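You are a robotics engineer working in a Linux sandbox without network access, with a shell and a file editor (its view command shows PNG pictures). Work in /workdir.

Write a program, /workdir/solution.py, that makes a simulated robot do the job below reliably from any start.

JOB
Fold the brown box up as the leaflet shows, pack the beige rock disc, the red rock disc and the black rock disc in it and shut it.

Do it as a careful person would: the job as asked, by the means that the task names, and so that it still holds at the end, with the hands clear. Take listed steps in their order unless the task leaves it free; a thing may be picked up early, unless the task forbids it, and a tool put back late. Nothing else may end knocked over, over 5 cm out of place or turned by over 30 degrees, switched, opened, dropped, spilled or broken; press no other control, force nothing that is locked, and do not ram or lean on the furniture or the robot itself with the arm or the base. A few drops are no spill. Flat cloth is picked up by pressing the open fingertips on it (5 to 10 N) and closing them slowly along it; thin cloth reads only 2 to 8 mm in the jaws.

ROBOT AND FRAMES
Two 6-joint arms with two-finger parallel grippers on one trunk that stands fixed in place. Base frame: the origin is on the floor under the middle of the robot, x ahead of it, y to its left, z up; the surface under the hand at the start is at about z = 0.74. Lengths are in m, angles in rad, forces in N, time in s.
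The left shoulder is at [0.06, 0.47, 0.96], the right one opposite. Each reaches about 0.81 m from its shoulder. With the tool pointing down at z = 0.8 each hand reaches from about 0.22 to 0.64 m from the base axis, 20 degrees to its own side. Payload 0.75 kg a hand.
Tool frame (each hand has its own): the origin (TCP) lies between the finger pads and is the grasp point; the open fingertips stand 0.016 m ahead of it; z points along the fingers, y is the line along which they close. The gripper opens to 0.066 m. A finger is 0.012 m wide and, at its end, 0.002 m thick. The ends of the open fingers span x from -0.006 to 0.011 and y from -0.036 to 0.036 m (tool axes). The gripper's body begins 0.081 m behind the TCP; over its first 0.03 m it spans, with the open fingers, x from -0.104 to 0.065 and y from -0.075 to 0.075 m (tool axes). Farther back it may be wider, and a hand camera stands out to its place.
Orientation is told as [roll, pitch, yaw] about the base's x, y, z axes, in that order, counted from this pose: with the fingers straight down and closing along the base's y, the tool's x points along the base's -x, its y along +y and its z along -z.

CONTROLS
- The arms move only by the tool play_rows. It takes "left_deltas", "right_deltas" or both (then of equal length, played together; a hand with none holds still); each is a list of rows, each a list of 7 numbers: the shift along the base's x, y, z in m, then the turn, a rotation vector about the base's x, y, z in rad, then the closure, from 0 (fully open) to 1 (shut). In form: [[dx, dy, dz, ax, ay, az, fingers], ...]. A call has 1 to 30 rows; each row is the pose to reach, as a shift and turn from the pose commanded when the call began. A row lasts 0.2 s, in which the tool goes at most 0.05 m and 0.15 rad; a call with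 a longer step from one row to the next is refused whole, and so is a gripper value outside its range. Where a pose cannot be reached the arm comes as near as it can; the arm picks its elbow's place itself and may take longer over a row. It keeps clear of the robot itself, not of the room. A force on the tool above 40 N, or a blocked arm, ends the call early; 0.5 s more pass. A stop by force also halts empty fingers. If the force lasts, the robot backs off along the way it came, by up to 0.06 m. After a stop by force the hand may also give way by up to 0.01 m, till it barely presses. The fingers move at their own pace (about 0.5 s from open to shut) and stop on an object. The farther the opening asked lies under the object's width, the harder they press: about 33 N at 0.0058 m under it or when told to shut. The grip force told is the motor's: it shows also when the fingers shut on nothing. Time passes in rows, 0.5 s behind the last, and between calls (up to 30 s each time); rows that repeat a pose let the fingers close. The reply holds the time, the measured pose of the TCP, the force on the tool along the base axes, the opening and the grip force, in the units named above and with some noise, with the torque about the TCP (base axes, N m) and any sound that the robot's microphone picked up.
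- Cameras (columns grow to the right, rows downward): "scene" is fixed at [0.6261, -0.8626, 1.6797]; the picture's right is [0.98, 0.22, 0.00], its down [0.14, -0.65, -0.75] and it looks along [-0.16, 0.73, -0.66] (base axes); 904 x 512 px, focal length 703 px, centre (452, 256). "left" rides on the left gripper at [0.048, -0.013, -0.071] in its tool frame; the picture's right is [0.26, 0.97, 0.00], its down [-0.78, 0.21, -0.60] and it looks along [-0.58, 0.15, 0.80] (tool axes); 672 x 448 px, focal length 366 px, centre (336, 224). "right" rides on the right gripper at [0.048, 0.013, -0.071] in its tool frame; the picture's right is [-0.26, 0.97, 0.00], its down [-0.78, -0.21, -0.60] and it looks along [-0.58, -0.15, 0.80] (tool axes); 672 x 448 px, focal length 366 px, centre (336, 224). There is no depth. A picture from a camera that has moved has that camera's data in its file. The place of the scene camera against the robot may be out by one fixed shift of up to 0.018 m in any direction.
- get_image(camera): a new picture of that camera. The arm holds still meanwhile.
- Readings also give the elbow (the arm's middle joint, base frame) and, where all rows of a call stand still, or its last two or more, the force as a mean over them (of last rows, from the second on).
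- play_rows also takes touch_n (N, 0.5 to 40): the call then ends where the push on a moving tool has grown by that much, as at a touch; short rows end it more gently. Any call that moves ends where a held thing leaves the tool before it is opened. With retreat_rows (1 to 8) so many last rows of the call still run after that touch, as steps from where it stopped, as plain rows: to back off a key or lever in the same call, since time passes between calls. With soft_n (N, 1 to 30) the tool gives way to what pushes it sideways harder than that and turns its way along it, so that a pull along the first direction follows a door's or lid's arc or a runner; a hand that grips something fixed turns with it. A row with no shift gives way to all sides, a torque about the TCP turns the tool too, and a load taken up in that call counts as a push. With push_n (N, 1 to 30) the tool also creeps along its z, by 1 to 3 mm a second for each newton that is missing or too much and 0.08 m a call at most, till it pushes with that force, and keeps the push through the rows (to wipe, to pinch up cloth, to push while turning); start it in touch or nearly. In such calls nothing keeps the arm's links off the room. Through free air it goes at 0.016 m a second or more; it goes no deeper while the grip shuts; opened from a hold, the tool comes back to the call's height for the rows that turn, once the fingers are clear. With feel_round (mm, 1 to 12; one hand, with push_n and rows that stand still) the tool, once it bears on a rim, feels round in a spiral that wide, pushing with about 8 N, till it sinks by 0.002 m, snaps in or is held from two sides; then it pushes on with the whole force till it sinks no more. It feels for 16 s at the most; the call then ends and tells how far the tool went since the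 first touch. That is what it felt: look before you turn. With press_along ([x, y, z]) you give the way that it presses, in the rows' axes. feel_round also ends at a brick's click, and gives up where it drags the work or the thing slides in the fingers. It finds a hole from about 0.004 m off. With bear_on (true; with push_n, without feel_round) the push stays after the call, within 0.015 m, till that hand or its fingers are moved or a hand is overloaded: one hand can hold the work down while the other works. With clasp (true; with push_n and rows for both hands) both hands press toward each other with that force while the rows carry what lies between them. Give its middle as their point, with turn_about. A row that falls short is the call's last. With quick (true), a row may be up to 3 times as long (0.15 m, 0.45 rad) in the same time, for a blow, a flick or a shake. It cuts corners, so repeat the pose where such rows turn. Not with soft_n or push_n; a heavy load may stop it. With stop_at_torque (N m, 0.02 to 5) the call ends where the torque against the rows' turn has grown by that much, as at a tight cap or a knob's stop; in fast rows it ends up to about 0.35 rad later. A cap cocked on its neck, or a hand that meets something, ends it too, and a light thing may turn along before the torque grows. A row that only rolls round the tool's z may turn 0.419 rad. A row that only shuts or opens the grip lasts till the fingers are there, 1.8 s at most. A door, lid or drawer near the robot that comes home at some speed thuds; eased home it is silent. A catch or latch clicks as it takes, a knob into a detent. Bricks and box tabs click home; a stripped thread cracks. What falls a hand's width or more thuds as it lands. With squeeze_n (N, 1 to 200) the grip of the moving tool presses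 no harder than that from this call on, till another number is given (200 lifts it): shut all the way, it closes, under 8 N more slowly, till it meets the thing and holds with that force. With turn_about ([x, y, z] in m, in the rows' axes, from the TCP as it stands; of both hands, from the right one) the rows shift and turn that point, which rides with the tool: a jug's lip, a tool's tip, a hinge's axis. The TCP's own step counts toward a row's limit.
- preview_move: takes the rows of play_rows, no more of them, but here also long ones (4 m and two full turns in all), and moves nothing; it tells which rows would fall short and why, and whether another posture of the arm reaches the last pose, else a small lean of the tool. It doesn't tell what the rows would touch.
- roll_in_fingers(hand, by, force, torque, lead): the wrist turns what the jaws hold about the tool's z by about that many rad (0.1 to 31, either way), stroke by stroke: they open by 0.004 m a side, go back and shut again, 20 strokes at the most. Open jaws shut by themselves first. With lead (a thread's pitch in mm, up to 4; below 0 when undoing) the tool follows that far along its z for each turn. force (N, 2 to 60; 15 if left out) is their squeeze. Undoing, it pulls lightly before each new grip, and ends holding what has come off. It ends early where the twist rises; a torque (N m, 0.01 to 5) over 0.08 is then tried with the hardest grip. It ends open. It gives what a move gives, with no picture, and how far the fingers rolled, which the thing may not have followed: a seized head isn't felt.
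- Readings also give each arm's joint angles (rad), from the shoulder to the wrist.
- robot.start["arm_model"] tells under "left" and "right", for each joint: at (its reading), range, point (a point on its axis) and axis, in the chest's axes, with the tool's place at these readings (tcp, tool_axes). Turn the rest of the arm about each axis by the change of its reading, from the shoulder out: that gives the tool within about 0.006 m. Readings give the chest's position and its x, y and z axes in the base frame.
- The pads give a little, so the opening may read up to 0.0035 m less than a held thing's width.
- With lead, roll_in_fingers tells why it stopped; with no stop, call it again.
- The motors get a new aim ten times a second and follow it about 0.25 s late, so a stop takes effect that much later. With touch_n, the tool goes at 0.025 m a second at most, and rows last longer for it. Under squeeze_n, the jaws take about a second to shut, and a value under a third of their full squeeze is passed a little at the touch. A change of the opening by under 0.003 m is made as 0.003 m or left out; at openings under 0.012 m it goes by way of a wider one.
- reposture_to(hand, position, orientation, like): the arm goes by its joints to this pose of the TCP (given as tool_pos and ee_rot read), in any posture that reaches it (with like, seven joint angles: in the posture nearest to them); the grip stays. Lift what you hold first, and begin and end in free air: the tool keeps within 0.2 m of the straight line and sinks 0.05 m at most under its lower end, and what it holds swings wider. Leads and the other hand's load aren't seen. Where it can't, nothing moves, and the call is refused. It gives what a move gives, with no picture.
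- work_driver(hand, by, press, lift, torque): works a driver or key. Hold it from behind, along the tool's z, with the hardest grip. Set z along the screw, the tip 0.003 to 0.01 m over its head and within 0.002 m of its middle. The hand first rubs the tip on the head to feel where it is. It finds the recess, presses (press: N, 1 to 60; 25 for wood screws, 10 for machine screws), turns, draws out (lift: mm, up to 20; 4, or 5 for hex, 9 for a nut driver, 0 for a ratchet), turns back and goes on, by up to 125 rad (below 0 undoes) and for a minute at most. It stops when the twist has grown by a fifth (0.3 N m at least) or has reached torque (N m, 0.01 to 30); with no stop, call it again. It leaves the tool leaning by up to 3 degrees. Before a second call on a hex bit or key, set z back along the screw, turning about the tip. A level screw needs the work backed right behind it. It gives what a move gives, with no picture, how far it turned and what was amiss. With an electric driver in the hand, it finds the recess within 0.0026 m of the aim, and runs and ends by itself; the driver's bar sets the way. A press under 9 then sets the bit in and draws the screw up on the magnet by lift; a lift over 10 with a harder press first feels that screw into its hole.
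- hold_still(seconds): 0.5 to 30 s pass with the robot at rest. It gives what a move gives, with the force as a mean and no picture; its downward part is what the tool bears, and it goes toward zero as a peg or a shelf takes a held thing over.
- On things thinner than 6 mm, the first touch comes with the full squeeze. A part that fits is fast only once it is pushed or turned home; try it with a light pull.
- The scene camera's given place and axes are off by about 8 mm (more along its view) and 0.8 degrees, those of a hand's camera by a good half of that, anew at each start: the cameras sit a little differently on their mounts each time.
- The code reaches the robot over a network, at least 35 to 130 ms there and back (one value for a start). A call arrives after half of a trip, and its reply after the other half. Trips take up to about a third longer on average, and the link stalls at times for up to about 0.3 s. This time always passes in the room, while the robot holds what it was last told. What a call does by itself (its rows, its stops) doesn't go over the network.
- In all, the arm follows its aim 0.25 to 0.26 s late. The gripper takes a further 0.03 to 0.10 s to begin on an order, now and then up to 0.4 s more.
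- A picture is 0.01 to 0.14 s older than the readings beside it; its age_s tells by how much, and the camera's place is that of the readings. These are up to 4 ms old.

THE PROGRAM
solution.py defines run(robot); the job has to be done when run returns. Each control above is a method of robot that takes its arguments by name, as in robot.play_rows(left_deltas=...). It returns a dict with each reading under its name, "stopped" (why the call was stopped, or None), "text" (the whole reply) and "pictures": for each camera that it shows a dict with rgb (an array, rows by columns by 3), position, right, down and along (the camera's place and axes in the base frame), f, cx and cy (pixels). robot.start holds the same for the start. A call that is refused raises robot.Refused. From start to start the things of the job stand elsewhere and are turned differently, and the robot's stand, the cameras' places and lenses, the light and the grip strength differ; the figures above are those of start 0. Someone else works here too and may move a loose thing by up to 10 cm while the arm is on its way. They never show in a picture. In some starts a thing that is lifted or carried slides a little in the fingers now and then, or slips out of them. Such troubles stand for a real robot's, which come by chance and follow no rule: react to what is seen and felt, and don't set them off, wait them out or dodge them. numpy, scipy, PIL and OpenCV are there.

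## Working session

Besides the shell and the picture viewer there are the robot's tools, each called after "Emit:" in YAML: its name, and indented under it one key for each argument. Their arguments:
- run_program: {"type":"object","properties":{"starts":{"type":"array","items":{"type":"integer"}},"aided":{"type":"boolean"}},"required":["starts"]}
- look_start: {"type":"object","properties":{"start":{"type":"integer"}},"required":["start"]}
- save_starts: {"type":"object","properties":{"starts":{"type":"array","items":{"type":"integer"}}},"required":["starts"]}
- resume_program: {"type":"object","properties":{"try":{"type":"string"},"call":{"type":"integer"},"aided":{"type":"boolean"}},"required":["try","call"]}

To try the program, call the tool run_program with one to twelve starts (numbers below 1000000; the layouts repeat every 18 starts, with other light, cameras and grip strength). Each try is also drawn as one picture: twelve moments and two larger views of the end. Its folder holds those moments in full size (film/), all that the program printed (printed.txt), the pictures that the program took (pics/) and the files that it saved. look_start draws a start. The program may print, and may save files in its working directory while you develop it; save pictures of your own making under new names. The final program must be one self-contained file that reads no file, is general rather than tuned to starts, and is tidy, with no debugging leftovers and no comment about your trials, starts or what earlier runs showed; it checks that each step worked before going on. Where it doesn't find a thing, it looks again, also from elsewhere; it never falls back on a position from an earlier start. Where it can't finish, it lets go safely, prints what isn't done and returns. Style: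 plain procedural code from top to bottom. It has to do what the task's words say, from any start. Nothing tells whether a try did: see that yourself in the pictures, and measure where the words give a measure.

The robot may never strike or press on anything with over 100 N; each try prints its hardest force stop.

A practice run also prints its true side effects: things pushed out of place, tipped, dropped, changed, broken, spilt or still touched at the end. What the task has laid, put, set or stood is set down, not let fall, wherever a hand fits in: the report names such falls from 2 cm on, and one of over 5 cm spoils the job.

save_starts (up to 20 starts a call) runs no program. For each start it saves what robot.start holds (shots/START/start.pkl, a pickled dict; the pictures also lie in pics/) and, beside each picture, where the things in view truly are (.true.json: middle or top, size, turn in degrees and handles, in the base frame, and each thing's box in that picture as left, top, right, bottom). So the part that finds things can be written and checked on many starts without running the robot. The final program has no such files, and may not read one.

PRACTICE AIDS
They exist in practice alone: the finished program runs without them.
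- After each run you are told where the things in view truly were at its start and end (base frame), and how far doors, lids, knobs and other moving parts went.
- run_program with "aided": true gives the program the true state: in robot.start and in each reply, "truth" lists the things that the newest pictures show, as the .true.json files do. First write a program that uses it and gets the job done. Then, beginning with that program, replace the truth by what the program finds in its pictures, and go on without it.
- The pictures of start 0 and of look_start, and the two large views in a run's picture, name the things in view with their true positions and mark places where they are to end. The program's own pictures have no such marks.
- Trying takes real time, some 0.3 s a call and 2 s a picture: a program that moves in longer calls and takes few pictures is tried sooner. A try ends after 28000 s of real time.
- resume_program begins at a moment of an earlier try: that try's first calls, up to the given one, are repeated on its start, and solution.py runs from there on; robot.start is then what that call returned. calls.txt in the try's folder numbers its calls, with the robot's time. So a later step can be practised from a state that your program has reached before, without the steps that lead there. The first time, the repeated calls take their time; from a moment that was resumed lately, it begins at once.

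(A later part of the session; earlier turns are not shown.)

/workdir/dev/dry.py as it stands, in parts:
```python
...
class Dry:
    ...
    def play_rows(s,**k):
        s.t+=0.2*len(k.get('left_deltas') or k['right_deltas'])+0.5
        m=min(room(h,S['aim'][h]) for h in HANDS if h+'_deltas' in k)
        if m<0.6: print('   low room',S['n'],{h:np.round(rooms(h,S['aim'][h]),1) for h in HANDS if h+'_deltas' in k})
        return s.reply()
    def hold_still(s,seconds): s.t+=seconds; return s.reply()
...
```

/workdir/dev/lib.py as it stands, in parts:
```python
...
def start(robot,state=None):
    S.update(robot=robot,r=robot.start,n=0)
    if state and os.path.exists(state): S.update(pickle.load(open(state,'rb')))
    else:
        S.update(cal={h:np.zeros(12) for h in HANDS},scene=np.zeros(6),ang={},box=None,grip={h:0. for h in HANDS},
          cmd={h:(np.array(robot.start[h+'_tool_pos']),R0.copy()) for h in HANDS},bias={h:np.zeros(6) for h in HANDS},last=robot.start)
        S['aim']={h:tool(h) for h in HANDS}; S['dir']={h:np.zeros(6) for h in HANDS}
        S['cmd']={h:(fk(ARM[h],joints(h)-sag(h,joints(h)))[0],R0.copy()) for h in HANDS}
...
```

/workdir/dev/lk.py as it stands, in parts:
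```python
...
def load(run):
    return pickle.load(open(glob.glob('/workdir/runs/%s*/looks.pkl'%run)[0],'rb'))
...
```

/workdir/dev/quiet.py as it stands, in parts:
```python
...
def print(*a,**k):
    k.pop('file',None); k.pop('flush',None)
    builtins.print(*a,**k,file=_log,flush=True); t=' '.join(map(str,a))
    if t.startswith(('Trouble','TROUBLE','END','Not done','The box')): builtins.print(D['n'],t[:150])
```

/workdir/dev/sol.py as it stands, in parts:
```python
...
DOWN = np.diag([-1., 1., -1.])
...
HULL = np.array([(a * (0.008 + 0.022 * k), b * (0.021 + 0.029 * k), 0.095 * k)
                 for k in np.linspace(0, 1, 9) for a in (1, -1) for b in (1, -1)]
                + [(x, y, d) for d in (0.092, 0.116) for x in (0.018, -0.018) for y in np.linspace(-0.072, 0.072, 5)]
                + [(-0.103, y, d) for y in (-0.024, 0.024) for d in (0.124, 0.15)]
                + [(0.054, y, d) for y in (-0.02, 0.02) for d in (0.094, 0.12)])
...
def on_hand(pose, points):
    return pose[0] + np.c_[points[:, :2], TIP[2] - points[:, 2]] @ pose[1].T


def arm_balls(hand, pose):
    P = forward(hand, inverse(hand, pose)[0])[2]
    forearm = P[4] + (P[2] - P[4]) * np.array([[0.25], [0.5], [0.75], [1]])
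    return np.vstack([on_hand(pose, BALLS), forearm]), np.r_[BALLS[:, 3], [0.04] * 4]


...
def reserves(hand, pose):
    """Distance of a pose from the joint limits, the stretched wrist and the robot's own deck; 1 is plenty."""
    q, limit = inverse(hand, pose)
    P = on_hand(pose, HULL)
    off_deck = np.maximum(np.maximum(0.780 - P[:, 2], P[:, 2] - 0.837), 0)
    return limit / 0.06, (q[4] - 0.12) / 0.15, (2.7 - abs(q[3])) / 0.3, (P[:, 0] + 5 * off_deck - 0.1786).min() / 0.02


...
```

```bash
cd /workdir && ls runs/142_start420/pics | grep png | sed -n '85,140p' | tr '\n' ' '; cat dev/tail.py; cat dev/lk.py
```

```text
357_left.png 365_scene.png 366_left.png 367_scene.png 392_scene.png 393_left.png 397_scene.png 398_left.png 400_scene.png 401_left.png 402_scene.png 403_left.png 404_scene.png 411_scene.png 412_left.png 414_scene.png 415_left.png 416_scene.png 433_scene.png 434_left.png 441_scene.png 442_left.png 450_scene.png 451_left.png 454_scene.png 455_left.png 456_scene.png 458_right.png 463_scene.png 464_left.png 477_scene.png 478_left.png 479_scene.png 481_right.png 482_scene.png 484_right.png 489_scene.png 490_left.png 494_scene.png 496_right.png 497_scene.png 499_right.png 501_scene.png 503_right.png 505_scene.png 507_right.png 509_scene.png 511_right.png 513_scene.png 515_right.png 517_scene.png 519_right.png 524_scene.png 525_left.png 526_scene.png 528_right.png # ================= development tail =================
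import pickle, copy, time, traceback, os
np.set_printoptions(precision=1, suppress=True, linewidth=230)
D = dict(n=0, looks=[], states={}, truth={}, shots=[], use_truth=False, resume=None, job=None, stop_after=None, first=0, depth=0, keep=True)
TRUE_NAMES = {'left side': 'left', 'right side': 'right', 'front wall': 'front', 'wall top': 'top', 'inner wall': 'inner',
              'back wall': 'back', 'lid flap': 'flap', 'left lid wing': 'left wing', 'right lid wing': 'right wing'}
_call, _look, _run = call, look, run


def call(name, **arguments):
    D['n'] += 1
    try:
        reply = _call(name, **arguments)
    except S['robot'].Refused:
        D['n'] -= 1
        raise
    if name == 'get_image':
        for t in reply.get('truth') or []:
            D['truth'][t['name'] if t['name'] != 'rock disc' else 'disc %d' % len(D['truth'])] = t
        c = arguments['camera']; shot = reply['pictures'][c]
        D['shots'].append(dict({k: v for k, v in shot.items() if k != 'rgb'}, name=c, joints=None if c == 'scene' else joints(c),
                               png=cv2.imencode('.png', shot['rgb'])[1]))
    else:
        extra = [l for l in reply['text'].split('\n') if not l.startswith(('t:', 'left_', 'right_', 'chest', 'left joints', 'right joints', 'stops so far', 'stopped in'))]
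        if reply['stopped'] or extra:
            print('      >>', D['n'], name, reply['stopped'], extra)
    return reply


def true_state():
    T = D['truth']
    folds = {TRUE_NAMES.get(k[10:], k[10:]): t['now'] for k, t in T.items() if 'now' in t and k.startswith('brown box ')}
    pairs = [(p, T[n].get('pivot', T[n]['centre'])[:2]) for n, p in (('brown box', (0, 0)), ('brown box right side', (.0965, 0)), ('brown box left side', (-.0965, 0)),
             ('brown box front wall', (0, -.0615)), ('brown box back wall', (0, .0615))) if n in T]
    if len(pairs) < 3:
        return None, folds
    A, B = (np.array(v) for v in zip(*pairs)); a, b = A - A.mean(0), B - B.mean(0)
    y = np.arctan2((a[:, 0] * b[:, 1] - a[:, 1] * b[:, 0]).sum(), (a * b).sum())
    return np.r_[B.mean(0) - turn(UP, y)[:2, :2] @ A.mean(0), y], folds


def snapshot():
    return copy.deepcopy({k: ({a: b for a, b in v.items() if a not in ('pictures', 'truth')} if k == 'reading' else v) for k, v in S.items() if k != 'robot'})


def look(expected={}, *a, **k):
    before = snapshot(); D['truth'], D['shots'] = {}, []; t = time.process_time(); trouble = None
    try:
        _look(expected, *a, **k)
    except Trouble as e:
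        trouble = e
    for c in ('scene', 'left') if D['use_truth'] else ():
        if not any(s['name'] == c for s in D['shots']):
            picture(c)
    place, folds = true_state()
    if D['keep']:
        D['looks'].append(dict(n=D['n'], by=sys_name(), state=before, expected=dict(expected), shots=D['shots'], place=place, folds=folds,
                               discs=[t['centre'] for k, t in D['truth'].items() if k.startswith('disc ') and 'tray' not in k]))
    old = D.setdefault('folds', {}); shown = {n: '%.0f' % v + ('(%+.0f)' % (S['folds'][n] - v) if abs(S['folds'][n] - v) > 2.5 else '') for n, v in folds.items()
                                              if abs(v - old.get(n, 0)) > 1.5 or (abs(S['folds'][n] - v) > 8 and not D['use_truth'])}
    old.update({n: folds[n] for n in shown})
    k3 = np.array([1e3, 1e3, 57.3])
    print('    %d look' % D['n'], 'moved', (S['place'] if place is None or not D['use_truth'] else place) * k3 - before['place'] * k3,
          *(() if place is None or D['use_truth'] else ('err', (S['place'] - place) * k3)),
          ', '.join(n + ' ' + v for n, v in shown.items()) if folds else {n: round(S['folds'][n]) for n in expected}, 'cpu %.1f' % (time.process_time() - t), *[f for f in [D.pop('fits', [1])] if min(f) < 0.9])
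    if D['use_truth']:
        S['folds'].update(folds)
        S['place'] = S['place'] if place is None else place
    elif trouble:
        raise trouble


def sys_name():
    return traceback.extract_stack()[-3].name


def traced(f):
    def g(*a, **k):
        if f.__name__ not in ('drive',):
            D['states'][D['n']] = D['states'].get(D['n']) or snapshot()
        print('%d t=%.0f %s%s' % (D['n'], S['reading'].get('t', 0), f.__name__, tuple(np.round(x * [1, 1, 57.3 if f.__name__ in ('carry', 'drag') else 1], 3).tolist() if isinstance(x, np.ndarray) else x for x in a if not callable(x))), flush=True)
        return f(*a, **k)
    return g


for _n in D.get('traced', 'overlook drag hold carry bite_side crease_side roll_ear tuck_ear raise_front roll_front click_front take_front raise_lid take_wing tuck_wing roll_flap pack_disc withdraw'.split()):
    globals()[_n] = traced(globals()[_n])
STEPS = tuple((t, traced(f), *x) for t, f, *x in STEPS)


def note(hand, tag=''):
    w = opening(hand)
    print('      .', D['n'], tag, hand, tip(hand, w / 2), tip(hand, -w / 2), 'w %.1f' % w, 'F', np.array(S['reading'][hand + '_ft_force']) @ box_axes(),
          'err', (tool(hand)[0] - S['aim'][hand][0]) @ box_axes() * 1e3)


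_grip, _press, _begin, _calibrate = grip, press, begin, calibrate


def grip(hand, force):
    w = _grip(hand, force); print('      grip %s %.1f' % (hand, w), (tool(hand)[0] - S['aim'][hand][0]) @ box_axes() * 1e3); return w


def calibrate(pics):
    D['looks'].append(dict(n=D['n'], by='calibrate', state=snapshot(), shots=D['shots']))
    _calibrate(pics); place, _ = true_state()
    print('calibrated', {h: np.degrees(S['calibration'][h][:6]) for h in HANDS}, S['place'] * [1e3, 1e3, 57.3], '' if place is None else (S['place'] - place) * [1e3, 1e3, 57.3])


_spot, _measure = spot_disc, measure


def spot_disc(pic, colour):
    foot = _spot(pic, colour); T = [np.array(t['centre']) for k, t in D['truth'].items() if k.startswith('disc ') and 'tray' not in k and 'leaflet' not in k]
    print('      spot', colour, pic['name'], None if foot is None else (foot * 1e3, to_box(foot), min(((foot - t)[:2] * 1e3 for t in T[::-1]), key=np.linalg.norm, default=None)))
    return foot


def measure(*a):
    out = _measure(*a); D.setdefault('fits', []).append(round(float(out[0]), 2)); return out


def begin(robot):
    if not D['resume']:
        return _begin(robot)
    folder, D['n'] = D['resume']
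    S.update(pickle.load(open('/workdir/runs/%s/states.pkl' % folder, 'rb'))[D['n']], robot=robot)


def run(robot):
    global STEPS
    STEPS = STEPS[D['first']:D['stop_after']]
    try:
        if D['job']:
            begin(robot); D['job']()
        else:
            _run(robot)
    except Trouble as e:
        print('TROUBLE', e)
    except Exception:
        traceback.print_exc(file=__import__('sys').stdout)
    D['states'][D['n']] = snapshot()
    print('END calls', D['n'], 't', S['reading'].get('t'))
    pickle.dump(D['states'], open('states.pkl', 'wb')); pickle.dump(D['looks'], open('looks.pkl', 'wb'))
import sys,pickle,time,copy; sys.path.insert(0,'/workdir/dev')
import sol; from sol import *
np.set_printoptions(precision=1,suppress=True,linewidth=220)
import glob
def load(run):
    return pickle.load(open(glob.glob('/workdir/runs/%s*/looks.pkl'%run)[0],'rb'))
def restore(L):
    S.clear(); S.update(copy.deepcopy(L['state']))
def pics_of(L):
    return [prepared(dict(s,rgb=cv2.imdecode(s['png'],1)),s['name']) for s in L['shots']]
def overlay(pic,place,folds,color=(255,255,0),im=None,k=1):
    im=cv2.resize(pic['rgb'],None,fx=k,fy=k,interpolation=cv2.INTER_CUBIC) if im is None else im
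    fr=folded(folds); cam=camera(pic)
    P=project(pic,cam,from_box(carried(EDGES[:,0],EDGES[:,1:4],fr),place))
    for p in P:
        if np.abs(p).max()<3000: cv2.circle(im,tuple(np.round((p+0.5)*k-0.5).astype(int).tolist()),0 if k<2 else 1,color,-1)
    return im
def crop(pic,im,place,k=1,size=(330,260)):
    if pic['name']!='scene': return cv2.resize(im,(int(size[1]*k*1.5),size[1]*k),interpolation=cv2.INTER_AREA)
    c=project(pic,camera(pic),from_box([0,45,20],place))*k; w,h=size[0]*k,size[1]*k
    return cv2.getRectSubPix(im,(w,h),(round(c[0])+0.5,round(c[1])+0.5))
def sheet(rows,name):
    W=max(sum(i.shape[1] for i in r) for r in rows)
    cv2.imwrite('/workdir/'+name,np.vstack([np.pad(np.hstack(r),((0,0),(0,W-sum(i.shape[1] for i in r)),(0,0))) for r in rows])[...,::-1])
if __name__=='__main__':
    Ls=load(sys.argv[1]); ns=[int(a) for a in sys.argv[2:]]; tiles=[]
    for L in Ls:
        if L['by']=='calibrate' or L['n'] not in ns: continue
        restore(L); folds={**S['folds'],**L['folds']}; place=S['place'] if L['place'] is None else L['place']
        for pic in pics_of(L):
            t=crop(pic,pic['rgb'].copy(),place); cv2.putText(t,str(L['n']),(3,15),0,0.5,(255,255,0)); tiles.append(t)
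    sheet([tiles[i:i+4] for i in range(0,len(tiles),4)],'v.png')
```

View /workdir/runs/142_start420/pics/497_scene.png

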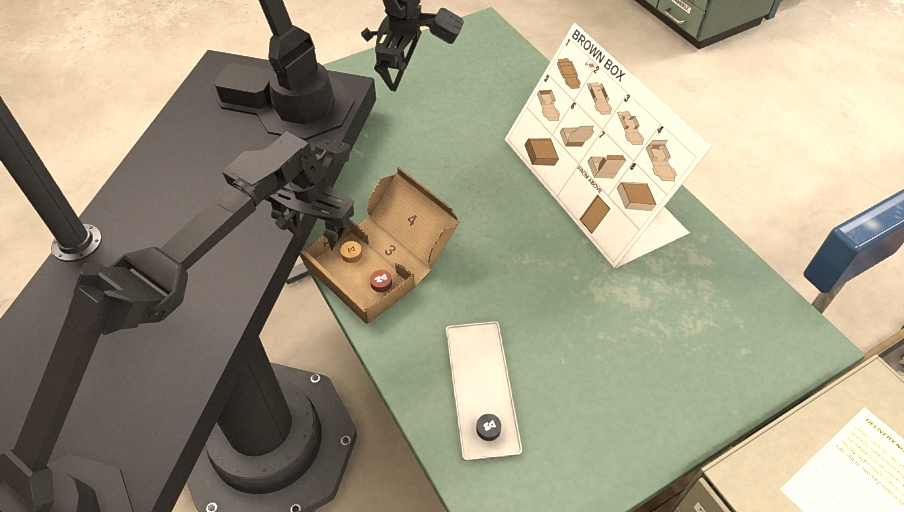

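View /workdir/runs/142_start420/pics/499_right.png

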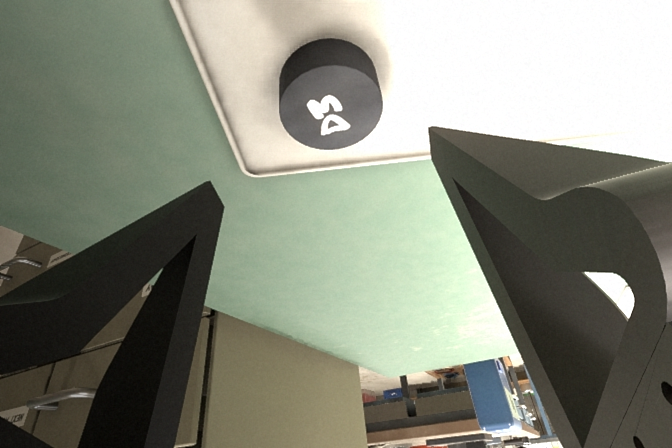

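```bash
cd /workdir && wc -l runs/142_start420/calls.txt; ls runs/142_start420/film; cat runs/142_start420/pics/499_right.json; cd dev; cat > t420.py <<'E'
from lk import *
import json
from PIL import Image
def shot(run,n):
    f=glob.glob('/workdir/runs/%s/pics/%03d_*.png'%(run,n))[0]; j=json.load(open(f[:-4]+'.json')); return dict(j,rgb=np.array(Image.open(f).convert('RGB'))), f.split('_')[-1][:-4]
s,n=shot('142_start420',499); print({k:v for k,v in s.items() if k!='rgb'})
rgb=s['rgb'].astype(float)
for name,(x,y) in dict(top=(360,100),side=(330,50),table=(300,250),table2=(100,100),tray=(450,50)).items(): print(name,rgb[y-5:y+5,x-5:x+5].mean((0,1)))
E
python3 t420.py
```

```text
636 runs/142_start420/calls.txt
00_0s.png
01_432s.png
02_758s.png
03_927s.png
04_986s.png
05_1043s.png
06_1084s.png
07_1111s.png
08_1145s.png
09_1170s.png
10_1198s.png
11_1245s.png
{"position": [0.5334, -0.159, 0.8702], "right": [-0.3365, 0.9416, 0.0078], "down": [0.5215, 0.1795, 0.8341], "along": [0.7841, 0.2848, -0.5515], "f": 365.5, "cx": 336.0, "cy": 224.0, "age_s": 0.019}{'position': [0.5334, -0.159, 0.8702], 'right': [-0.3365, 0.9416, 0.0078], 'down': [0.5215, 0.1795, 0.8341], 'along': [0.7841, 0.2848, -0.5515], 'f': 365.5, 'cx': 336.0, 'cy': 224.0, 'age_s': 0.019}
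top [111.5 108.3 106.6]
side [54.4 51.4 48. ]
table [172.6 191.5 164.4]
table2 [116.4 127.1 108.7]
tray [254.6 254.5 254.4]
```

View /workdir/runs/142_start420/film.png

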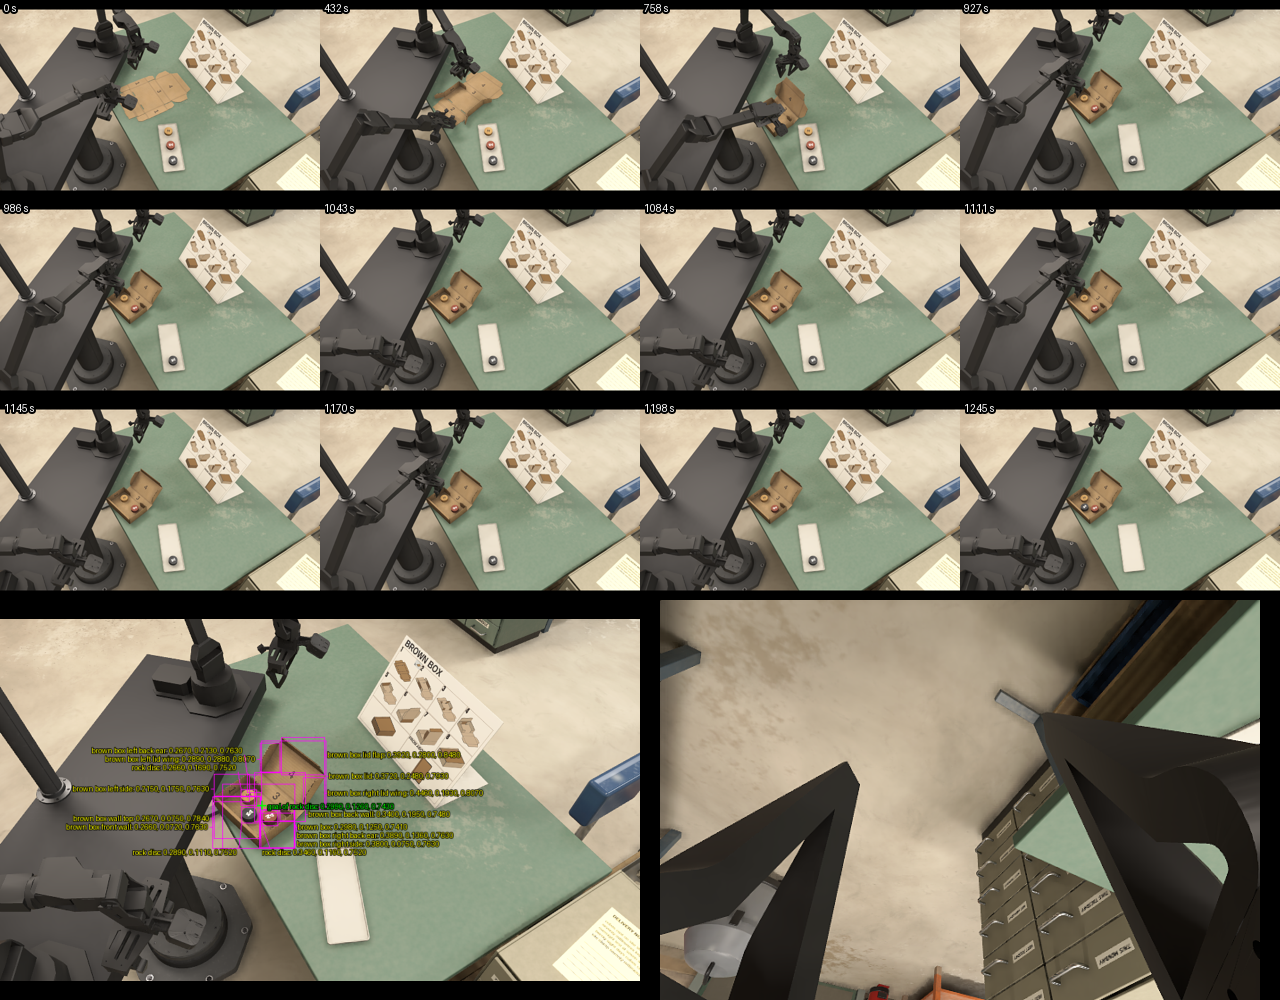

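```bash
cd /workdir && ls dev; cat > solution.py <<'E'
def run(robot):
    print(robot.start['text'])
E
```

```text
__pycache__
a.log
b.log
beige.py
boxm.py
build.py
dry.py
dry2.py
dry3.py
dry4.py
fields.pkl
final_v1.py
final_v2.py
kin.py
lay.pkl
lib.py
lk.py
maps.pkl
ops.py
planes.pkl
pnp.pkl
quiet.py
rect.py
regions.pkl
regions2.pkl
sheet.py
sol.py
sol_frozen.py
sol_old.py
st.py
t1.py
t100.py
t101.py
t102.py
t103.py
t104.py
t2.py
t20.py
t21.py
t3.py
t30.py
t31.py
t32.py
t4.py
t40.py
t41.py
t420.py
t5.py
t50.py
t51.py
t52.py
t53.py
t6.py
t60.py
t61.py
t7.py
t70.py
t71.py
t72.py
t73.py
t74.py
t75.log
t75.py
t76.py
t77.py
t78.py
t79.py
t8.py
t80.py
t81.py
t82.py
t83.py
t84.py
t85.py
t86.py
t87.py
t9.py
t90.py
t91.py
t92.py
t93.py
t94.py
t95.py
t96.py
t97.py
t98.py
t99.py
tail.py
x1.py
x1a.py
x2.py
x2a.py
x3.py
x3a.py
x4a.py
x5.py
x6.py
x7.py
```

Emit:
resume_program:
  try: "142_start420"
  call: 483

```text
start 420: the program ran to its end; ended at 978 s after 0 calls; force stops 0; side effects: none; picture: runs/143_start420/film.png
truly, at the start (base frame, m): brown box middle [0.382, 0.22, 0.741], turned -46.0 degrees; rock disc middle [0.558, 0.023, 0.753], turned -174.0 degrees; brown box inside top [0.383, 0.222, 0.743], turned -46.0 degrees; rock disc middle [0.587, -0.052, 0.753], turned -159.0 degrees; rock disc middle [0.616, -0.126, 0.753], turned -144.0 degrees; brown box front wall middle [0.322, 0.163, 0.741], turned to -0.0 degrees (shut 90.0, open 0.0); brown box left side middle [0.3, 0.306, 0.741], turned to 0.0 degrees (shut 90.0, open 0.0); brown box wall top middle [0.304, 0.146, 0.741], turned to -0.0 degrees (shut 90.0, open 0.0); brown box left front ear middle [0.239, 0.246, 0.741], turned to -0.0 degrees (shut 90.0, open 0.0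); brown box back wall middle [0.442, 0.278, 0.741], turned to -0.0 degrees (shut 90.0, open 0.0); brown box inner wall middle [0.286, 0.129, 0.741], turned to 0.0 degrees (shut 90.0, open 0.0); brown box left back ear middle [0.36, 0.363, 0.741], turned to 0.0 degrees (shut 90.0, open 0.0); brown box right side middle [0.464, 0.135, 0.741], turned to 0.0 degrees (shut 90.0, open 0.0); brown box right front ear middle [0.402, 0.076, 0.741], turned to -0.0 degrees (shut 90.0, open 0.0); brown box right back ear middle [0.523, 0.193, 0.741], turned to 0.0 degrees (shut 90.0, open 0.0); brown box lid middle [0.498, 0.332, 0.741], turned to -0.0 degrees (shut 90.0, open 0.0)
truly, at the end (base frame, m): brown box middle [0.298, 0.125, 0.741], turned -31.0 degrees; rock disc middle [0.266, 0.169, 0.752], turned -140.0 degrees; brown box inside top [0.299, 0.126, 0.743], turned -31.0 degrees; rock disc middle [0.346, 0.116, 0.752], turned -138.0 degrees; rock disc middle [0.616, -0.126, 0.753], turned -144.0 degrees; brown box lid flap middle [0.392, 0.28, 0.848], turned to 61.6 degrees (shut 90.0, open 0.0); brown box left lid wing middle [0.289, 0.288, 0.807], turned to 90.7 degrees (shut 90.0, open 0.0); brown box lid middle [0.372, 0.248, 0.793], turned to 24.8 degrees (shut 90.0, open 0.0); brown box right lid wing middle [0.446, 0.193, 0.807], turned to 90.4 degrees (shut 90.0, open 0.0); brown box left back ear middle [0.267, 0.213, 0.763], turned to 85.9 degrees (shut 90.0, open 0.0); brown box back wall middle [0.34, 0.195, 0.748], turned to 18.0 degrees (shut 90.0, open 0.0); brown box left side middle [0.215, 0.175, 0.763], turned to 90.9 degrees (shut 90.0, open 0.0); brown box right back ear middle [0.389, 0.136, 0.763], turned to 91.9 degrees (shut 90.0, open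 0.0); brown box wall top middle [0.267, 0.075, 0.784], turned to 91.5 degrees (shut 90.0, open 0.0); brown box right side middle [0.38, 0.075, 0.763], turned to 89.3 degrees (shut 90.0, open 0.0); brown box front wall middle [0.266, 0.072, 0.763], turned to 89.3 degrees (shut 90.0, open 0.0)
truly, parts that move: brown box front wall turns from 90 (shut) to 0 (open) degrees: -0 at the start, -2.1 to 91 on the way, 89.3 at the end; brown box left side turns from 90 (shut) to 0 (open) degrees: 0 at the start, 0 to 158 on the way, 90.9 at the end; brown box wall top turns from 90 (shut) to 0 (open) degrees: -0 at the start, -0.2 to 98.8 on the way, 91.5 at the end; brown box left front ear turns from 90 (shut) to 0 (open) degrees: -0 at the start, -63.6 to 149.3 on the way, 89.6 at the end; brown box back wall turns from 90 (shut) to 0 (open) degrees: -0 at the start, -0.2 to 41.5 on the way, 18 at the end; brown box inner wall turns from 90 (shut) to 0 (open) degrees: 0 at the start, 0 to 109 on the way, 87.6 at the end; brown box left back ear turns from 90 (shut) to 0 (open) degrees: 0 at the start, -64.1 to 151.4 on the way, 85.9 at the end; brown box right side turns from 90 (shut) to 0 (open) degrees: 0 at the start, 0 to 158.5 on the way, 89.3 at the end
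t: 977.9
left_tool_pos: [0.32, 0.3805, 1.0456]
left_ee_rot: [-0.008, 0.068, -0.004]
left_ft_force: [-0.8, 0.3, -0.1]
left_mean force: [0.05, -0.09, -0.23]
left_torque: [-0.01, -0.01, -0.01]
left_grip_width: 0.066
left_finger_force: 0.1
left_joint angles: [0.311, -0.234, 0.0, 1.874, 0.03, 1.566, 0.305]
left_elbow: [0.049, 0.4741, 1.266]
right_tool_pos: [0.3304, -0.3872, 1.0498]
right_ee_rot: [-0.086, -0.021, 0.028]
right_ft_force: [4.9, 2.5, 0.3]
right_mean force: [3.84, 1.37, 1.18]
right_torque: [0.07, -0.16, 0.01]
right_grip_width: 0.0656
right_finger_force: 0.0
right_joint angles: [0.36, -0.246, 0.0, 1.873, -0.087, 1.524, 0.335]
right_elbow: [0.0449, -0.4749, 1.2648]
right joints allow a turn about the tool's z of: [2.618, -3.316]
chest position: [-0.0, -0.0001, 0.9601]
chest axes: [[1.0, 0.0, 0.0], [0.0, 1.0, 0.0], [0.0, 0.0, 1.0]]
```

```bash
cd /workdir && cat > solution.py <<'E'
def run(robot):
    print({k:v for k,v in robot.start.items() if k not in ('pictures','text','arm_model') and not k.startswith(('left','right'))})
    def show(r): print([l for l in r['text'].split('\n') if not l.startswith(('left','chest'))])
    show(robot.play_rows(right_deltas=[[0,0,0,0,0,0,0]]*2))
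    show(robot.hold_still(seconds=0.5))
    show(robot.play_rows(right_deltas=[[0,0,0.003,0,0,0,0]]*2))
E
grep -rh "out of reach" runs/*/log.txt runs/*/printed.txt 2>/dev/null | cut -c1-330 | sort | uniq -c | sort -rn | head -20
```

```text
      8 !! out of reach left [ 0.405  -0.0123  0.7662] [0.9497 1.2787 0.3709 0.0007 1.5444 1.5841] -0.056954705438149844
      5 !! out of reach left [ 0.405  -0.0123  0.7568] [0.9497 1.2939 0.3715 0.0007 1.5285 1.5841] -0.07223377271582154
      5 !! out of reach left [ 0.4032 -0.0099  0.757 ] [0.9497 1.2492 0.4615 0.0007 1.4833 1.5842] -0.02746295763909301
      3 !! out of reach left [0.4457 0.0206 0.7662] [0.8616 1.2657 0.3971 0.     1.5312 1.5716] -0.04397783026383717
      3 !! out of reach left [ 0.4662 -0.0041  0.7662] [ 0.8564  1.3476  0.2325 -3.1227 -1.6134  1.5979] -0.2893241441542227
      2 !! out of reach left [ 0.405  -0.0123  0.8342] [0.9497 1.2351 0.2325 0.0007 1.7264 1.5843] -0.021478224921066547
      2   >> None ["left hand out of reach, approached as far as the arm can: row 1 (row 1: the arm would meet the robot's body; short by 0.008 m and 0.017 rad)"]
      1 TROUBLE out of reach right [0.3792 0.0381 0.7677] [0.8143 1.2416 0.5674 0.6334 1.4076 1.1488] [0.8395 1.1748 0.6711 0.5584 1.3269 1.1676]
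      1 TROUBLE out of reach left [0.2647 0.1938 0.7682] [ 0.9211  0.3786  2.1722  0.0401  0.5389 -3.1289] [ 0.9192  0.3788  2.1724  0.0479  0.5385 -3.0479]
      1 !! out of reach left [0.4624 0.     0.7574] [ 0.8567  1.3615  0.2325 -3.123  -1.5898  1.5978] -0.2136002345483412
      1 !! out of reach left [0.4594 0.0005 0.7715] [ 0.8682  0.8432  1.3604  3.121  -0.3496  1.6269] -0.07098192812879045
      1 !! out of reach left [0.4589 0.0053 0.8146] [ 0.8196  1.2699  0.2325  0.1288  1.6013 -0.3304] -0.0482438289068825
      1 !! out of reach left [0.4457 0.0206 0.8142] [0.8616 1.2384 0.2918 0.     1.6637 1.5716] -0.016687155314929925
      1 !! out of reach left [0.4457 0.0206 0.7982] [0.8616 1.2336 0.3547 0.     1.6056 1.5716] -0.01194320237870694
      1 !! out of reach left [0.4457 0.0206 0.7631] [0.8616 1.2705 0.3978 0.     1.5256 1.5716] -0.04882502194117744
      1 !! out of reach left [0.4441 0.0224 0.7569] [0.8616 1.2466 0.4669 0.     1.4805 1.5716] -0.02485380894526945
      1 !! out of reach left [0.4414 0.0244 0.7982] [ 0.8629  1.1552  0.512   3.1414 -1.5267 -1.5739] -0.09143160432428932
      1 !! out of reach left [0.4414 0.0244 0.7662] [ 0.8629  1.1971  0.5356  3.1414 -1.4613 -1.5738] -0.09143079184090563
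      1 !! out of reach left [0.4398 0.0263 0.7569] [ 0.8629  1.1901  0.5811  3.1414 -1.4228 -1.5739] -0.09142930603255106
      1 !! out of reach left [0.4384 0.0279 0.7573] [ 0.8629  1.1564  0.6474  3.1415 -1.3803 -1.5739] -0.09145782957048443
```

Emit:
resume_program:
  try: "142_start420"
  call: 483

```text
start 420: the program ran to its end; ended at 981 s after 3 calls; force stops 0; side effects: none; picture: runs/144_start420/film.png
truly, at the start (base frame, m): brown box middle [0.382, 0.22, 0.741], turned -46.0 degrees; rock disc middle [0.558, 0.023, 0.753], turned -174.0 degrees; brown box inside top [0.383, 0.222, 0.743], turned -46.0 degrees; rock disc middle [0.587, -0.052, 0.753], turned -159.0 degrees; rock disc middle [0.616, -0.126, 0.753], turned -144.0 degrees; brown box front wall middle [0.322, 0.163, 0.741], turned to -0.0 degrees (shut 90.0, open 0.0); brown box left side middle [0.3, 0.306, 0.741], turned to 0.0 degrees (shut 90.0, open 0.0); brown box wall top middle [0.304, 0.146, 0.741], turned to -0.0 degrees (shut 90.0, open 0.0); brown box left front ear middle [0.239, 0.246, 0.741], turned to -0.0 degrees (shut 90.0, open 0.0); brown box back wall middle [0.442, 0.278, 0.741], turned to -0.0 degrees (shut 90.0, open 0.0); brown box inner wall middle [0.286, 0.129, 0.741], turned to 0.0 degrees (shut 90.0, open 0.0); brown box left back ear middle [0.36, 0.363, 0.741], turned to 0.0 degrees (shut 90.0, open 0.0); brown box right side middle [0.464, 0.135, 0.741], turned to 0.0 degrees (shut 90.0, open 0.0); brown box right front ear middle [0.402, 0.076, 0.741], turned to -0.0 degrees (shut 90.0, open 0.0); brown box right back ear middle [0.523, 0.193, 0.741], turned to 0.0 degrees (shut 90.0, open 0.0); brown box lid middle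 [0.498, 0.332, 0.741], turned to -0.0 degrees (shut 90.0, open 0.0)
truly, at the end (base frame, m): brown box middle [0.298, 0.125, 0.741], turned -31.0 degrees; rock disc middle [0.266, 0.169, 0.752], turned -140.0 degrees; brown box inside top [0.299, 0.126, 0.743], turned -31.0 degrees; rock disc middle [0.346, 0.116, 0.752], turned -138.0 degrees; rock disc middle [0.616, -0.126, 0.753], turned -144.0 degrees; brown box lid flap middle [0.392, 0.28, 0.848], turned to 61.6 degrees (shut 90.0, open 0.0); brown box left lid wing middle [0.289, 0.288, 0.807], turned to 90.7 degrees (shut 90.0, open 0.0); brown box lid middle [0.372, 0.248, 0.793], turned to 24.8 degrees (shut 90.0, open 0.0); brown box right lid wing middle [0.446, 0.193, 0.807], turned to 90.4 degrees (shut 90.0, open 0.0); brown box left back ear middle [0.267, 0.213, 0.763], turned to 85.9 degrees (shut 90.0, open 0.0); brown box back wall middle [0.34, 0.195, 0.748], turned to 18.0 degrees (shut 90.0, open 0.0); brown box left side middle [0.215, 0.175, 0.763], turned to 90.9 degrees (shut 90.0, open 0.0); brown box right back ear middle [0.389, 0.136, 0.763], turned to 91.9 degrees (shut 90.0, open 0.0); brown box wall top middle [0.267, 0.075, 0.784], turned to 91.5 degrees (shut 90.0, open 0.0); brown box right side middle [0.38, 0.075, 0.763], turned to 89.3 degrees (shut 90.0, open 0.0); brown box front wall middle [0.266, 0.072, 0.763], turned to 89.3 degrees (shut 90.0, open 0.0)
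truly, parts that move: brown box front wall turns from 90 (shut) to 0 (open) degrees: -0 at the start, -0 to 89.3 on the way, 89.3 at the end; brown box left side turns from 90 (shut) to 0 (open) degrees: 0 at the start, 0 to 90.9 on the way, 90.9 at the end; brown box wall top turns from 90 (shut) to 0 (open) degrees: -0 at the start, -0 to 91.5 on the way, 91.5 at the end; brown box left front ear turns from 90 (shut) to 0 (open) degrees: -0 at the start, -0 to -0 on the way, -0 at the end; brown box back wall turns from 90 (shut) to 0 (open) degrees: -0 at the start, -0 to 18 on the way, 18 at the end; brown box inner wall turns from 90 (shut) to 0 (open) degrees: 0 at the start, 0 to 0 on the way, 0 at the end; brown box left back ear turns from 90 (shut) to 0 (open) degrees: 0 at the start, 0 to 85.9 on the way, 85.9 at the end; brown box right side turns from 90 (shut) to 0 (open) degrees: 0 at the start, 0 to 89.3 on the way, 89.3 at the end
{'stopped': None, 't': 977.9, 'chest position': [-0.0, -0.0001, 0.9601], 'chest axes': [[1.0, 0.0, 0.0], [0.0, 1.0, 0.0], [0.0, 0.0, 1.0]]}
['t: 978.9', 'right_tool_pos: [0.3302, -0.3873, 1.0497]', 'right_ee_rot: [-0.086, -0.021, 0.028]', 'right_ft_force: [5.0, 1.8, 1.1]', 'right_mean force: [4.16, 1.58, 1.09]', 'right_torque: [0.04, -0.14, 0.02]', 'right_grip_width: 0.0656', 'right_finger_force: 0.0', 'right_joint angles: [0.36, -0.248, 0.0, 1.874, -0.087, 1.524, 0.335]', 'right_elbow: [0.045, -0.4759, 1.265]', "right joints allow a turn about the tool's z of: [2.618, -3.316]"]
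['t: 980.0', 'right_tool_pos: [0.33, -0.3874, 1.0496]', 'right_ee_rot: [-0.086, -0.021, 0.028]', 'right_ft_force: [4.1, 1.5, 0.5]', 'right_mean force: [4.12, 1.5, 1.07]', 'right_torque: [0.04, -0.12, -0.01]', 'right_grip_width: 0.0656', 'right_finger_force: 0.0', 'right_joint angles: [0.36, -0.248, 0.0, 1.874, -0.087, 1.525, 0.335]', 'right_elbow: [0.045, -0.4759, 1.265]']
['t: 981.0', 'right_tool_pos: [0.3283, -0.3883, 1.0501]', 'right_ee_rot: [-0.089, -0.014, 0.026]', 'right_ft_force: [2.0, 1.2, -1.7]', 'right_torque: [0.08, -0.12, 0.01]', 'right_grip_width: 0.0656', 'right_finger_force: 0.0', 'right_joint angles: [0.358, -0.25, 0.0, 1.874, -0.087, 1.534, 0.335]', 'right_elbow: [0.045, -0.4759, 1.265]', "right joints allow a turn about the tool's z of: [2.618, -3.316]"]
```

```bash
cd /workdir && sed -n '417,456p' runs/142_start420/calls.txt | tr '\n' ';'; cat runs/142_start420/pics/458_right.json
```

```text
417 867.4 s get_image;418 867.5 s get_image;419 868.1 s get_image;420 871.8 s play_rows;421 871.9 s get_image;422 873.6 s play_rows;423 875.0 s play_rows;424 877.2 s play_rows;425 880.5 s play_rows;426 880.6 s get_image;427 880.7 s get_image;428 882.1 s play_rows;429 884.0 s play_rows;430 885.1 s hold_still;431 886.3 s play_rows;432 887.1 s play_rows;433 888.2 s play_rows;434 889.0 s reposture_to;435 890.5 s play_rows;436 892.3 s play_rows;437 893.9 s play_rows;438 894.8 s reposture_to;439 898.8 s play_rows;440 898.9 s get_image;441 899.1 s get_image;442 899.6 s get_image;443 903.5 s play_rows;444 903.6 s get_image;445 903.9 s get_image;446 908.0 s play_rows;447 908.1 s get_image;448 909.8 s play_rows;449 911.2 s play_rows;450 913.5 s play_rows;451 916.5 s play_rows;452 916.6 s get_image;453 916.8 s get_image;454 918.2 s play_rows;455 920.6 s play_rows;456 923.5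 s play_rows;{"position": [0.4648, -0.0456, 0.8417], "right": [-0.5705, 0.8184, 0.0689], "down": [0.3054, 0.1335, 0.9428], "along": [0.7624, 0.5589, -0.3262], "f": 365.5, "cx": 336.0, "cy": 224.0, "age_s": 0.024}
```

View /workdir/runs/142_start420/pics/463_scene.png

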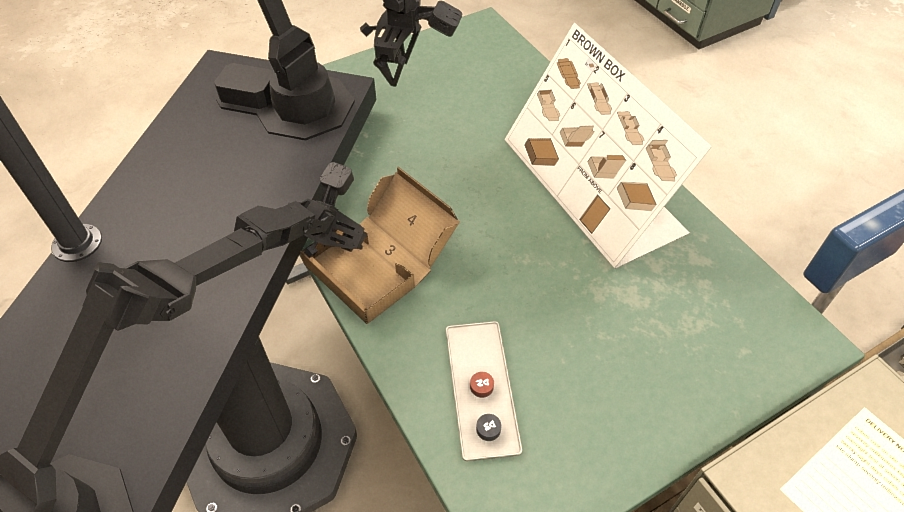

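```bash
cd /workdir && cat > solution.py <<'E'
def run(robot):
    print([l for l in robot.start['text'].split('\n') if l.startswith('right')])
    for d in ((0,0,0),(0,0,-0.004),(0,0,-0.01),(0.005,0,-0.01),(0.01,0,-0.01),(0.02,0,-0.01),(-0.01,0,0),(0,0,0.004)):
        print(d, robot.preview_move(right_deltas=[[*d,0,0,0,1]])['text'][:250])
E
```

```text
(no output)
```

Emit:
resume_program:
  try: "142_start420"
  call: 429

```text
start 420: the program ran to its end; ended at 885 s after 8 calls; force stops 0; side effects: sandstone disc is still touched; picture: runs/145_start420/film.png
truly, at the start (base frame, m): brown box middle [0.382, 0.22, 0.741], turned -46.0 degrees; rock disc middle [0.558, 0.023, 0.753], turned -174.0 degrees; brown box inside top [0.383, 0.222, 0.743], turned -46.0 degrees; rock disc middle [0.587, -0.052, 0.753], turned -159.0 degrees; rock disc middle [0.616, -0.126, 0.753], turned -144.0 degrees; brown box front wall middle [0.322, 0.163, 0.741], turned to -0.0 degrees (shut 90.0, open 0.0); brown box left side middle [0.3, 0.306, 0.741], turned to 0.0 degrees (shut 90.0, open 0.0); brown box wall top middle [0.304, 0.146, 0.741], turned to -0.0 degrees (shut 90.0, open 0.0); brown box left front ear middle [0.239, 0.246, 0.741], turned to -0.0 degrees (shut 90.0, open 0.0); brown box back wall middle [0.442, 0.278, 0.741], turned to -0.0 degrees (shut 90.0, open 0.0); brown box inner wall middle [0.286, 0.129, 0.741], turned to 0.0 degrees (shut 90.0, open 0.0); brown box left back ear middle [0.36, 0.363, 0.741], turned to 0.0 degrees (shut 90.0, open 0.0); brown box right side middle [0.464, 0.135, 0.741], turned to 0.0 degrees (shut 90.0, open 0.0); brown box right front ear middle [0.402, 0.076, 0.741], turned to -0.0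 degrees (shut 90.0, open 0.0); brown box right back ear middle [0.523, 0.193, 0.741], turned to 0.0 degrees (shut 90.0, open 0.0); brown box lid middle [0.498, 0.332, 0.741], turned to -0.0 degrees (shut 90.0, open 0.0)
truly, at the end (base frame, m): brown box middle [0.297, 0.125, 0.742], turned -31.0 degrees; rock disc middle [0.266, 0.169, 0.768], turned -140.0 degrees; brown box inside top [0.298, 0.127, 0.743], turned -31.0 degrees; rock disc middle [0.587, -0.052, 0.753], turned -159.0 degrees; rock disc middle [0.616, -0.126, 0.753], turned -144.0 degrees; brown box left back ear middle [0.267, 0.214, 0.763], turned to 85.9 degrees (shut 90.0, open 0.0); brown box left side middle [0.215, 0.175, 0.763], turned to 90.9 degrees (shut 90.0, open 0.0); brown box back wall middle [0.34, 0.195, 0.748], turned to 18.2 degrees (shut 90.0, open 0.0); brown box wall top middle [0.267, 0.075, 0.784], turned to 91.5 degrees (shut 90.0, open 0.0); brown box front wall middle [0.265, 0.072, 0.763], turned to 89.3 degrees (shut 90.0, open 0.0); brown box left lid wing middle [0.289, 0.288, 0.807], turned to 90.7 degrees (shut 90.0, open 0.0); brown box right back ear middle [0.389, 0.137, 0.763], turned to 91.9 degrees (shut 90.0, open 0.0); brown box lid middle [0.372, 0.248, 0.794], turned to 24.7 degrees (shut 90.0, open 0.0); brown box right front ear middle [0.327, 0.039, 0.763], turned to 89.6 degrees (shut 90.0, open 0.0); brown box right side middle [0.38, 0.075, 0.763], turned to 89.3 degrees (shut 90.0, open 0.0); brown box lid flap middle [0.391, 0.28, 0.849], turned to 61.6 degrees (shut 90.0, open 0.0)
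truly, parts that move: brown box front wall turns from 90 (shut) to 0 (open) degrees: -0 at the start, -2.1 to 91 on the way, 89.3 at the end; brown box left side turns from 90 (shut) to 0 (open) degrees: 0 at the start, 0 to 158 on the way, 90.9 at the end; brown box wall top turns from 90 (shut) to 0 (open) degrees: -0 at the start, -0.2 to 98.8 on the way, 91.5 at the end; brown box left front ear turns from 90 (shut) to 0 (open) degrees: -0 at the start, -63.6 to 149.3 on the way, 89.6 at the end; brown box back wall turns from 90 (shut) to 0 (open) degrees: -0 at the start, -0.2 to 41.5 on the way, 18.2 at the end; brown box inner wall turns from 90 (shut) to 0 (open) degrees: 0 at the start, 0 to 109 on the way, 87.6 at the end; brown box left back ear turns from 90 (shut) to 0 (open) degrees: 0 at the start, -64.1 to 151.4 on the way, 85.9 at the end; brown box right side turns from 90 (shut) to 0 (open) degrees: 0 at the start, 0 to 158.5 on the way, 89.3 at the end
['right_tool_pos: [0.259, 0.1686, 0.7778]', 'right_ee_rot: [-0.082, -0.576, 1.471]', 'right_ft_force: [-3.1, -7.0, 1.1]', 'right_torque: [-0.15, 0.08, -0.02]', 'right_grip_width: 0.0405', 'right_finger_force: 26.3', 'right_joint angles: [1.258, 1.012, 0.0, 0.984, 0.066, 0.567, -0.236]', 'right_elbow: [0.1479, -0.198, 1.0681]', "right hand out of reach, approached as far as the arm can: row 6 (row 6: the arm would meet the robot's body; short by 0.005 m and 0.0 rad)", "right joints allow a turn about the tool's z of: [2.443, 0.0]"]
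(0, 0, 0) every row is in reach
(0, 0, -0.004) right hand would fall short: row 1 (row 1: the arm would meet the robot's body; short by 0.003 m and 0.0 rad; no clear posture reaches the last pose from here; it does with the tool turned by [0.192, 0.122, 0.122] rad about the base axes)
(0, 0, -0.01) right hand would fall short: row 1 (row 1: the arm would meet the robot's body; short by 0.01 m and 0.0 rad; no clear posture reaches the last pose from here; it does with the tool turned by [0.192, 0.122, 0.122] rad about the base axes)
(0.005, 0, -0.01) every row is in reach
(0.01, 0, -0.01) every row is in reach
(0.02, 0, -0.01) every row is in reach
(-0.01, 0, 0) right hand would fall short: row 1 (row 1: the arm would meet the robot's body; short by 0.01 m and 0.0 rad; no clear posture reaches the last pose from here; it does with the tool turned by [0.192, 0.122, 0.122] rad about the base axes)
(0, 0, 0.004) every row is in reach
```

```bash
cd /workdir/dev && cat > t421.py <<'E'
from lk import *
np.set_printoptions(precision=3)
R=Rotation.from_euler('xyz',[-0.082,-0.576,1.471]).as_matrix()@DOWN; pose=(np.array([0.259,0.1686,0.7778]),R)
print(R, reserves('right',pose))
P=on_hand(pose,HULL); print(P[np.argsort(P[:,0])[:8]])
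B,r=arm_balls('right',pose); print(np.c_[B,r][-12:])
E
python3 t421.py
```

```text
[[-0.084 -0.987  0.136]
 [-0.834  0.144  0.532]
 [-0.545 -0.069 -0.836]] (np.float64(3.4792602536070527), np.float64(2.981667123388671), np.float64(8.786030898250674), np.float64(-0.12447121831846014))
[[0.173 0.111 0.847]
 [0.176 0.141 0.866]
 [0.176 0.123 0.827]
 [0.179 0.154 0.846]
 [0.196 0.109 0.824]
 [0.201 0.159 0.857]
 [0.202 0.117 0.816]
 [0.206 0.162 0.846]]
[[ 0.226  0.111  0.848  0.018]
 [ 0.186  0.117  0.846  0.018]
 [ 0.25   0.176  0.924  0.036]
 [ 0.245  0.139  0.917  0.025]
 [ 0.243  0.082  0.821  0.022]
 [ 0.241  0.097  0.89   0.036]
 [ 0.237  0.081  0.915  0.04 ]
 [ 0.232  0.062  0.945  0.045]
 [ 0.211 -0.003  0.976  0.04 ]
 [ 0.19  -0.068  1.007  0.04 ]
 [ 0.169 -0.133  1.037  0.04 ]
 [ 0.148 -0.198  1.068  0.04 ]]
```

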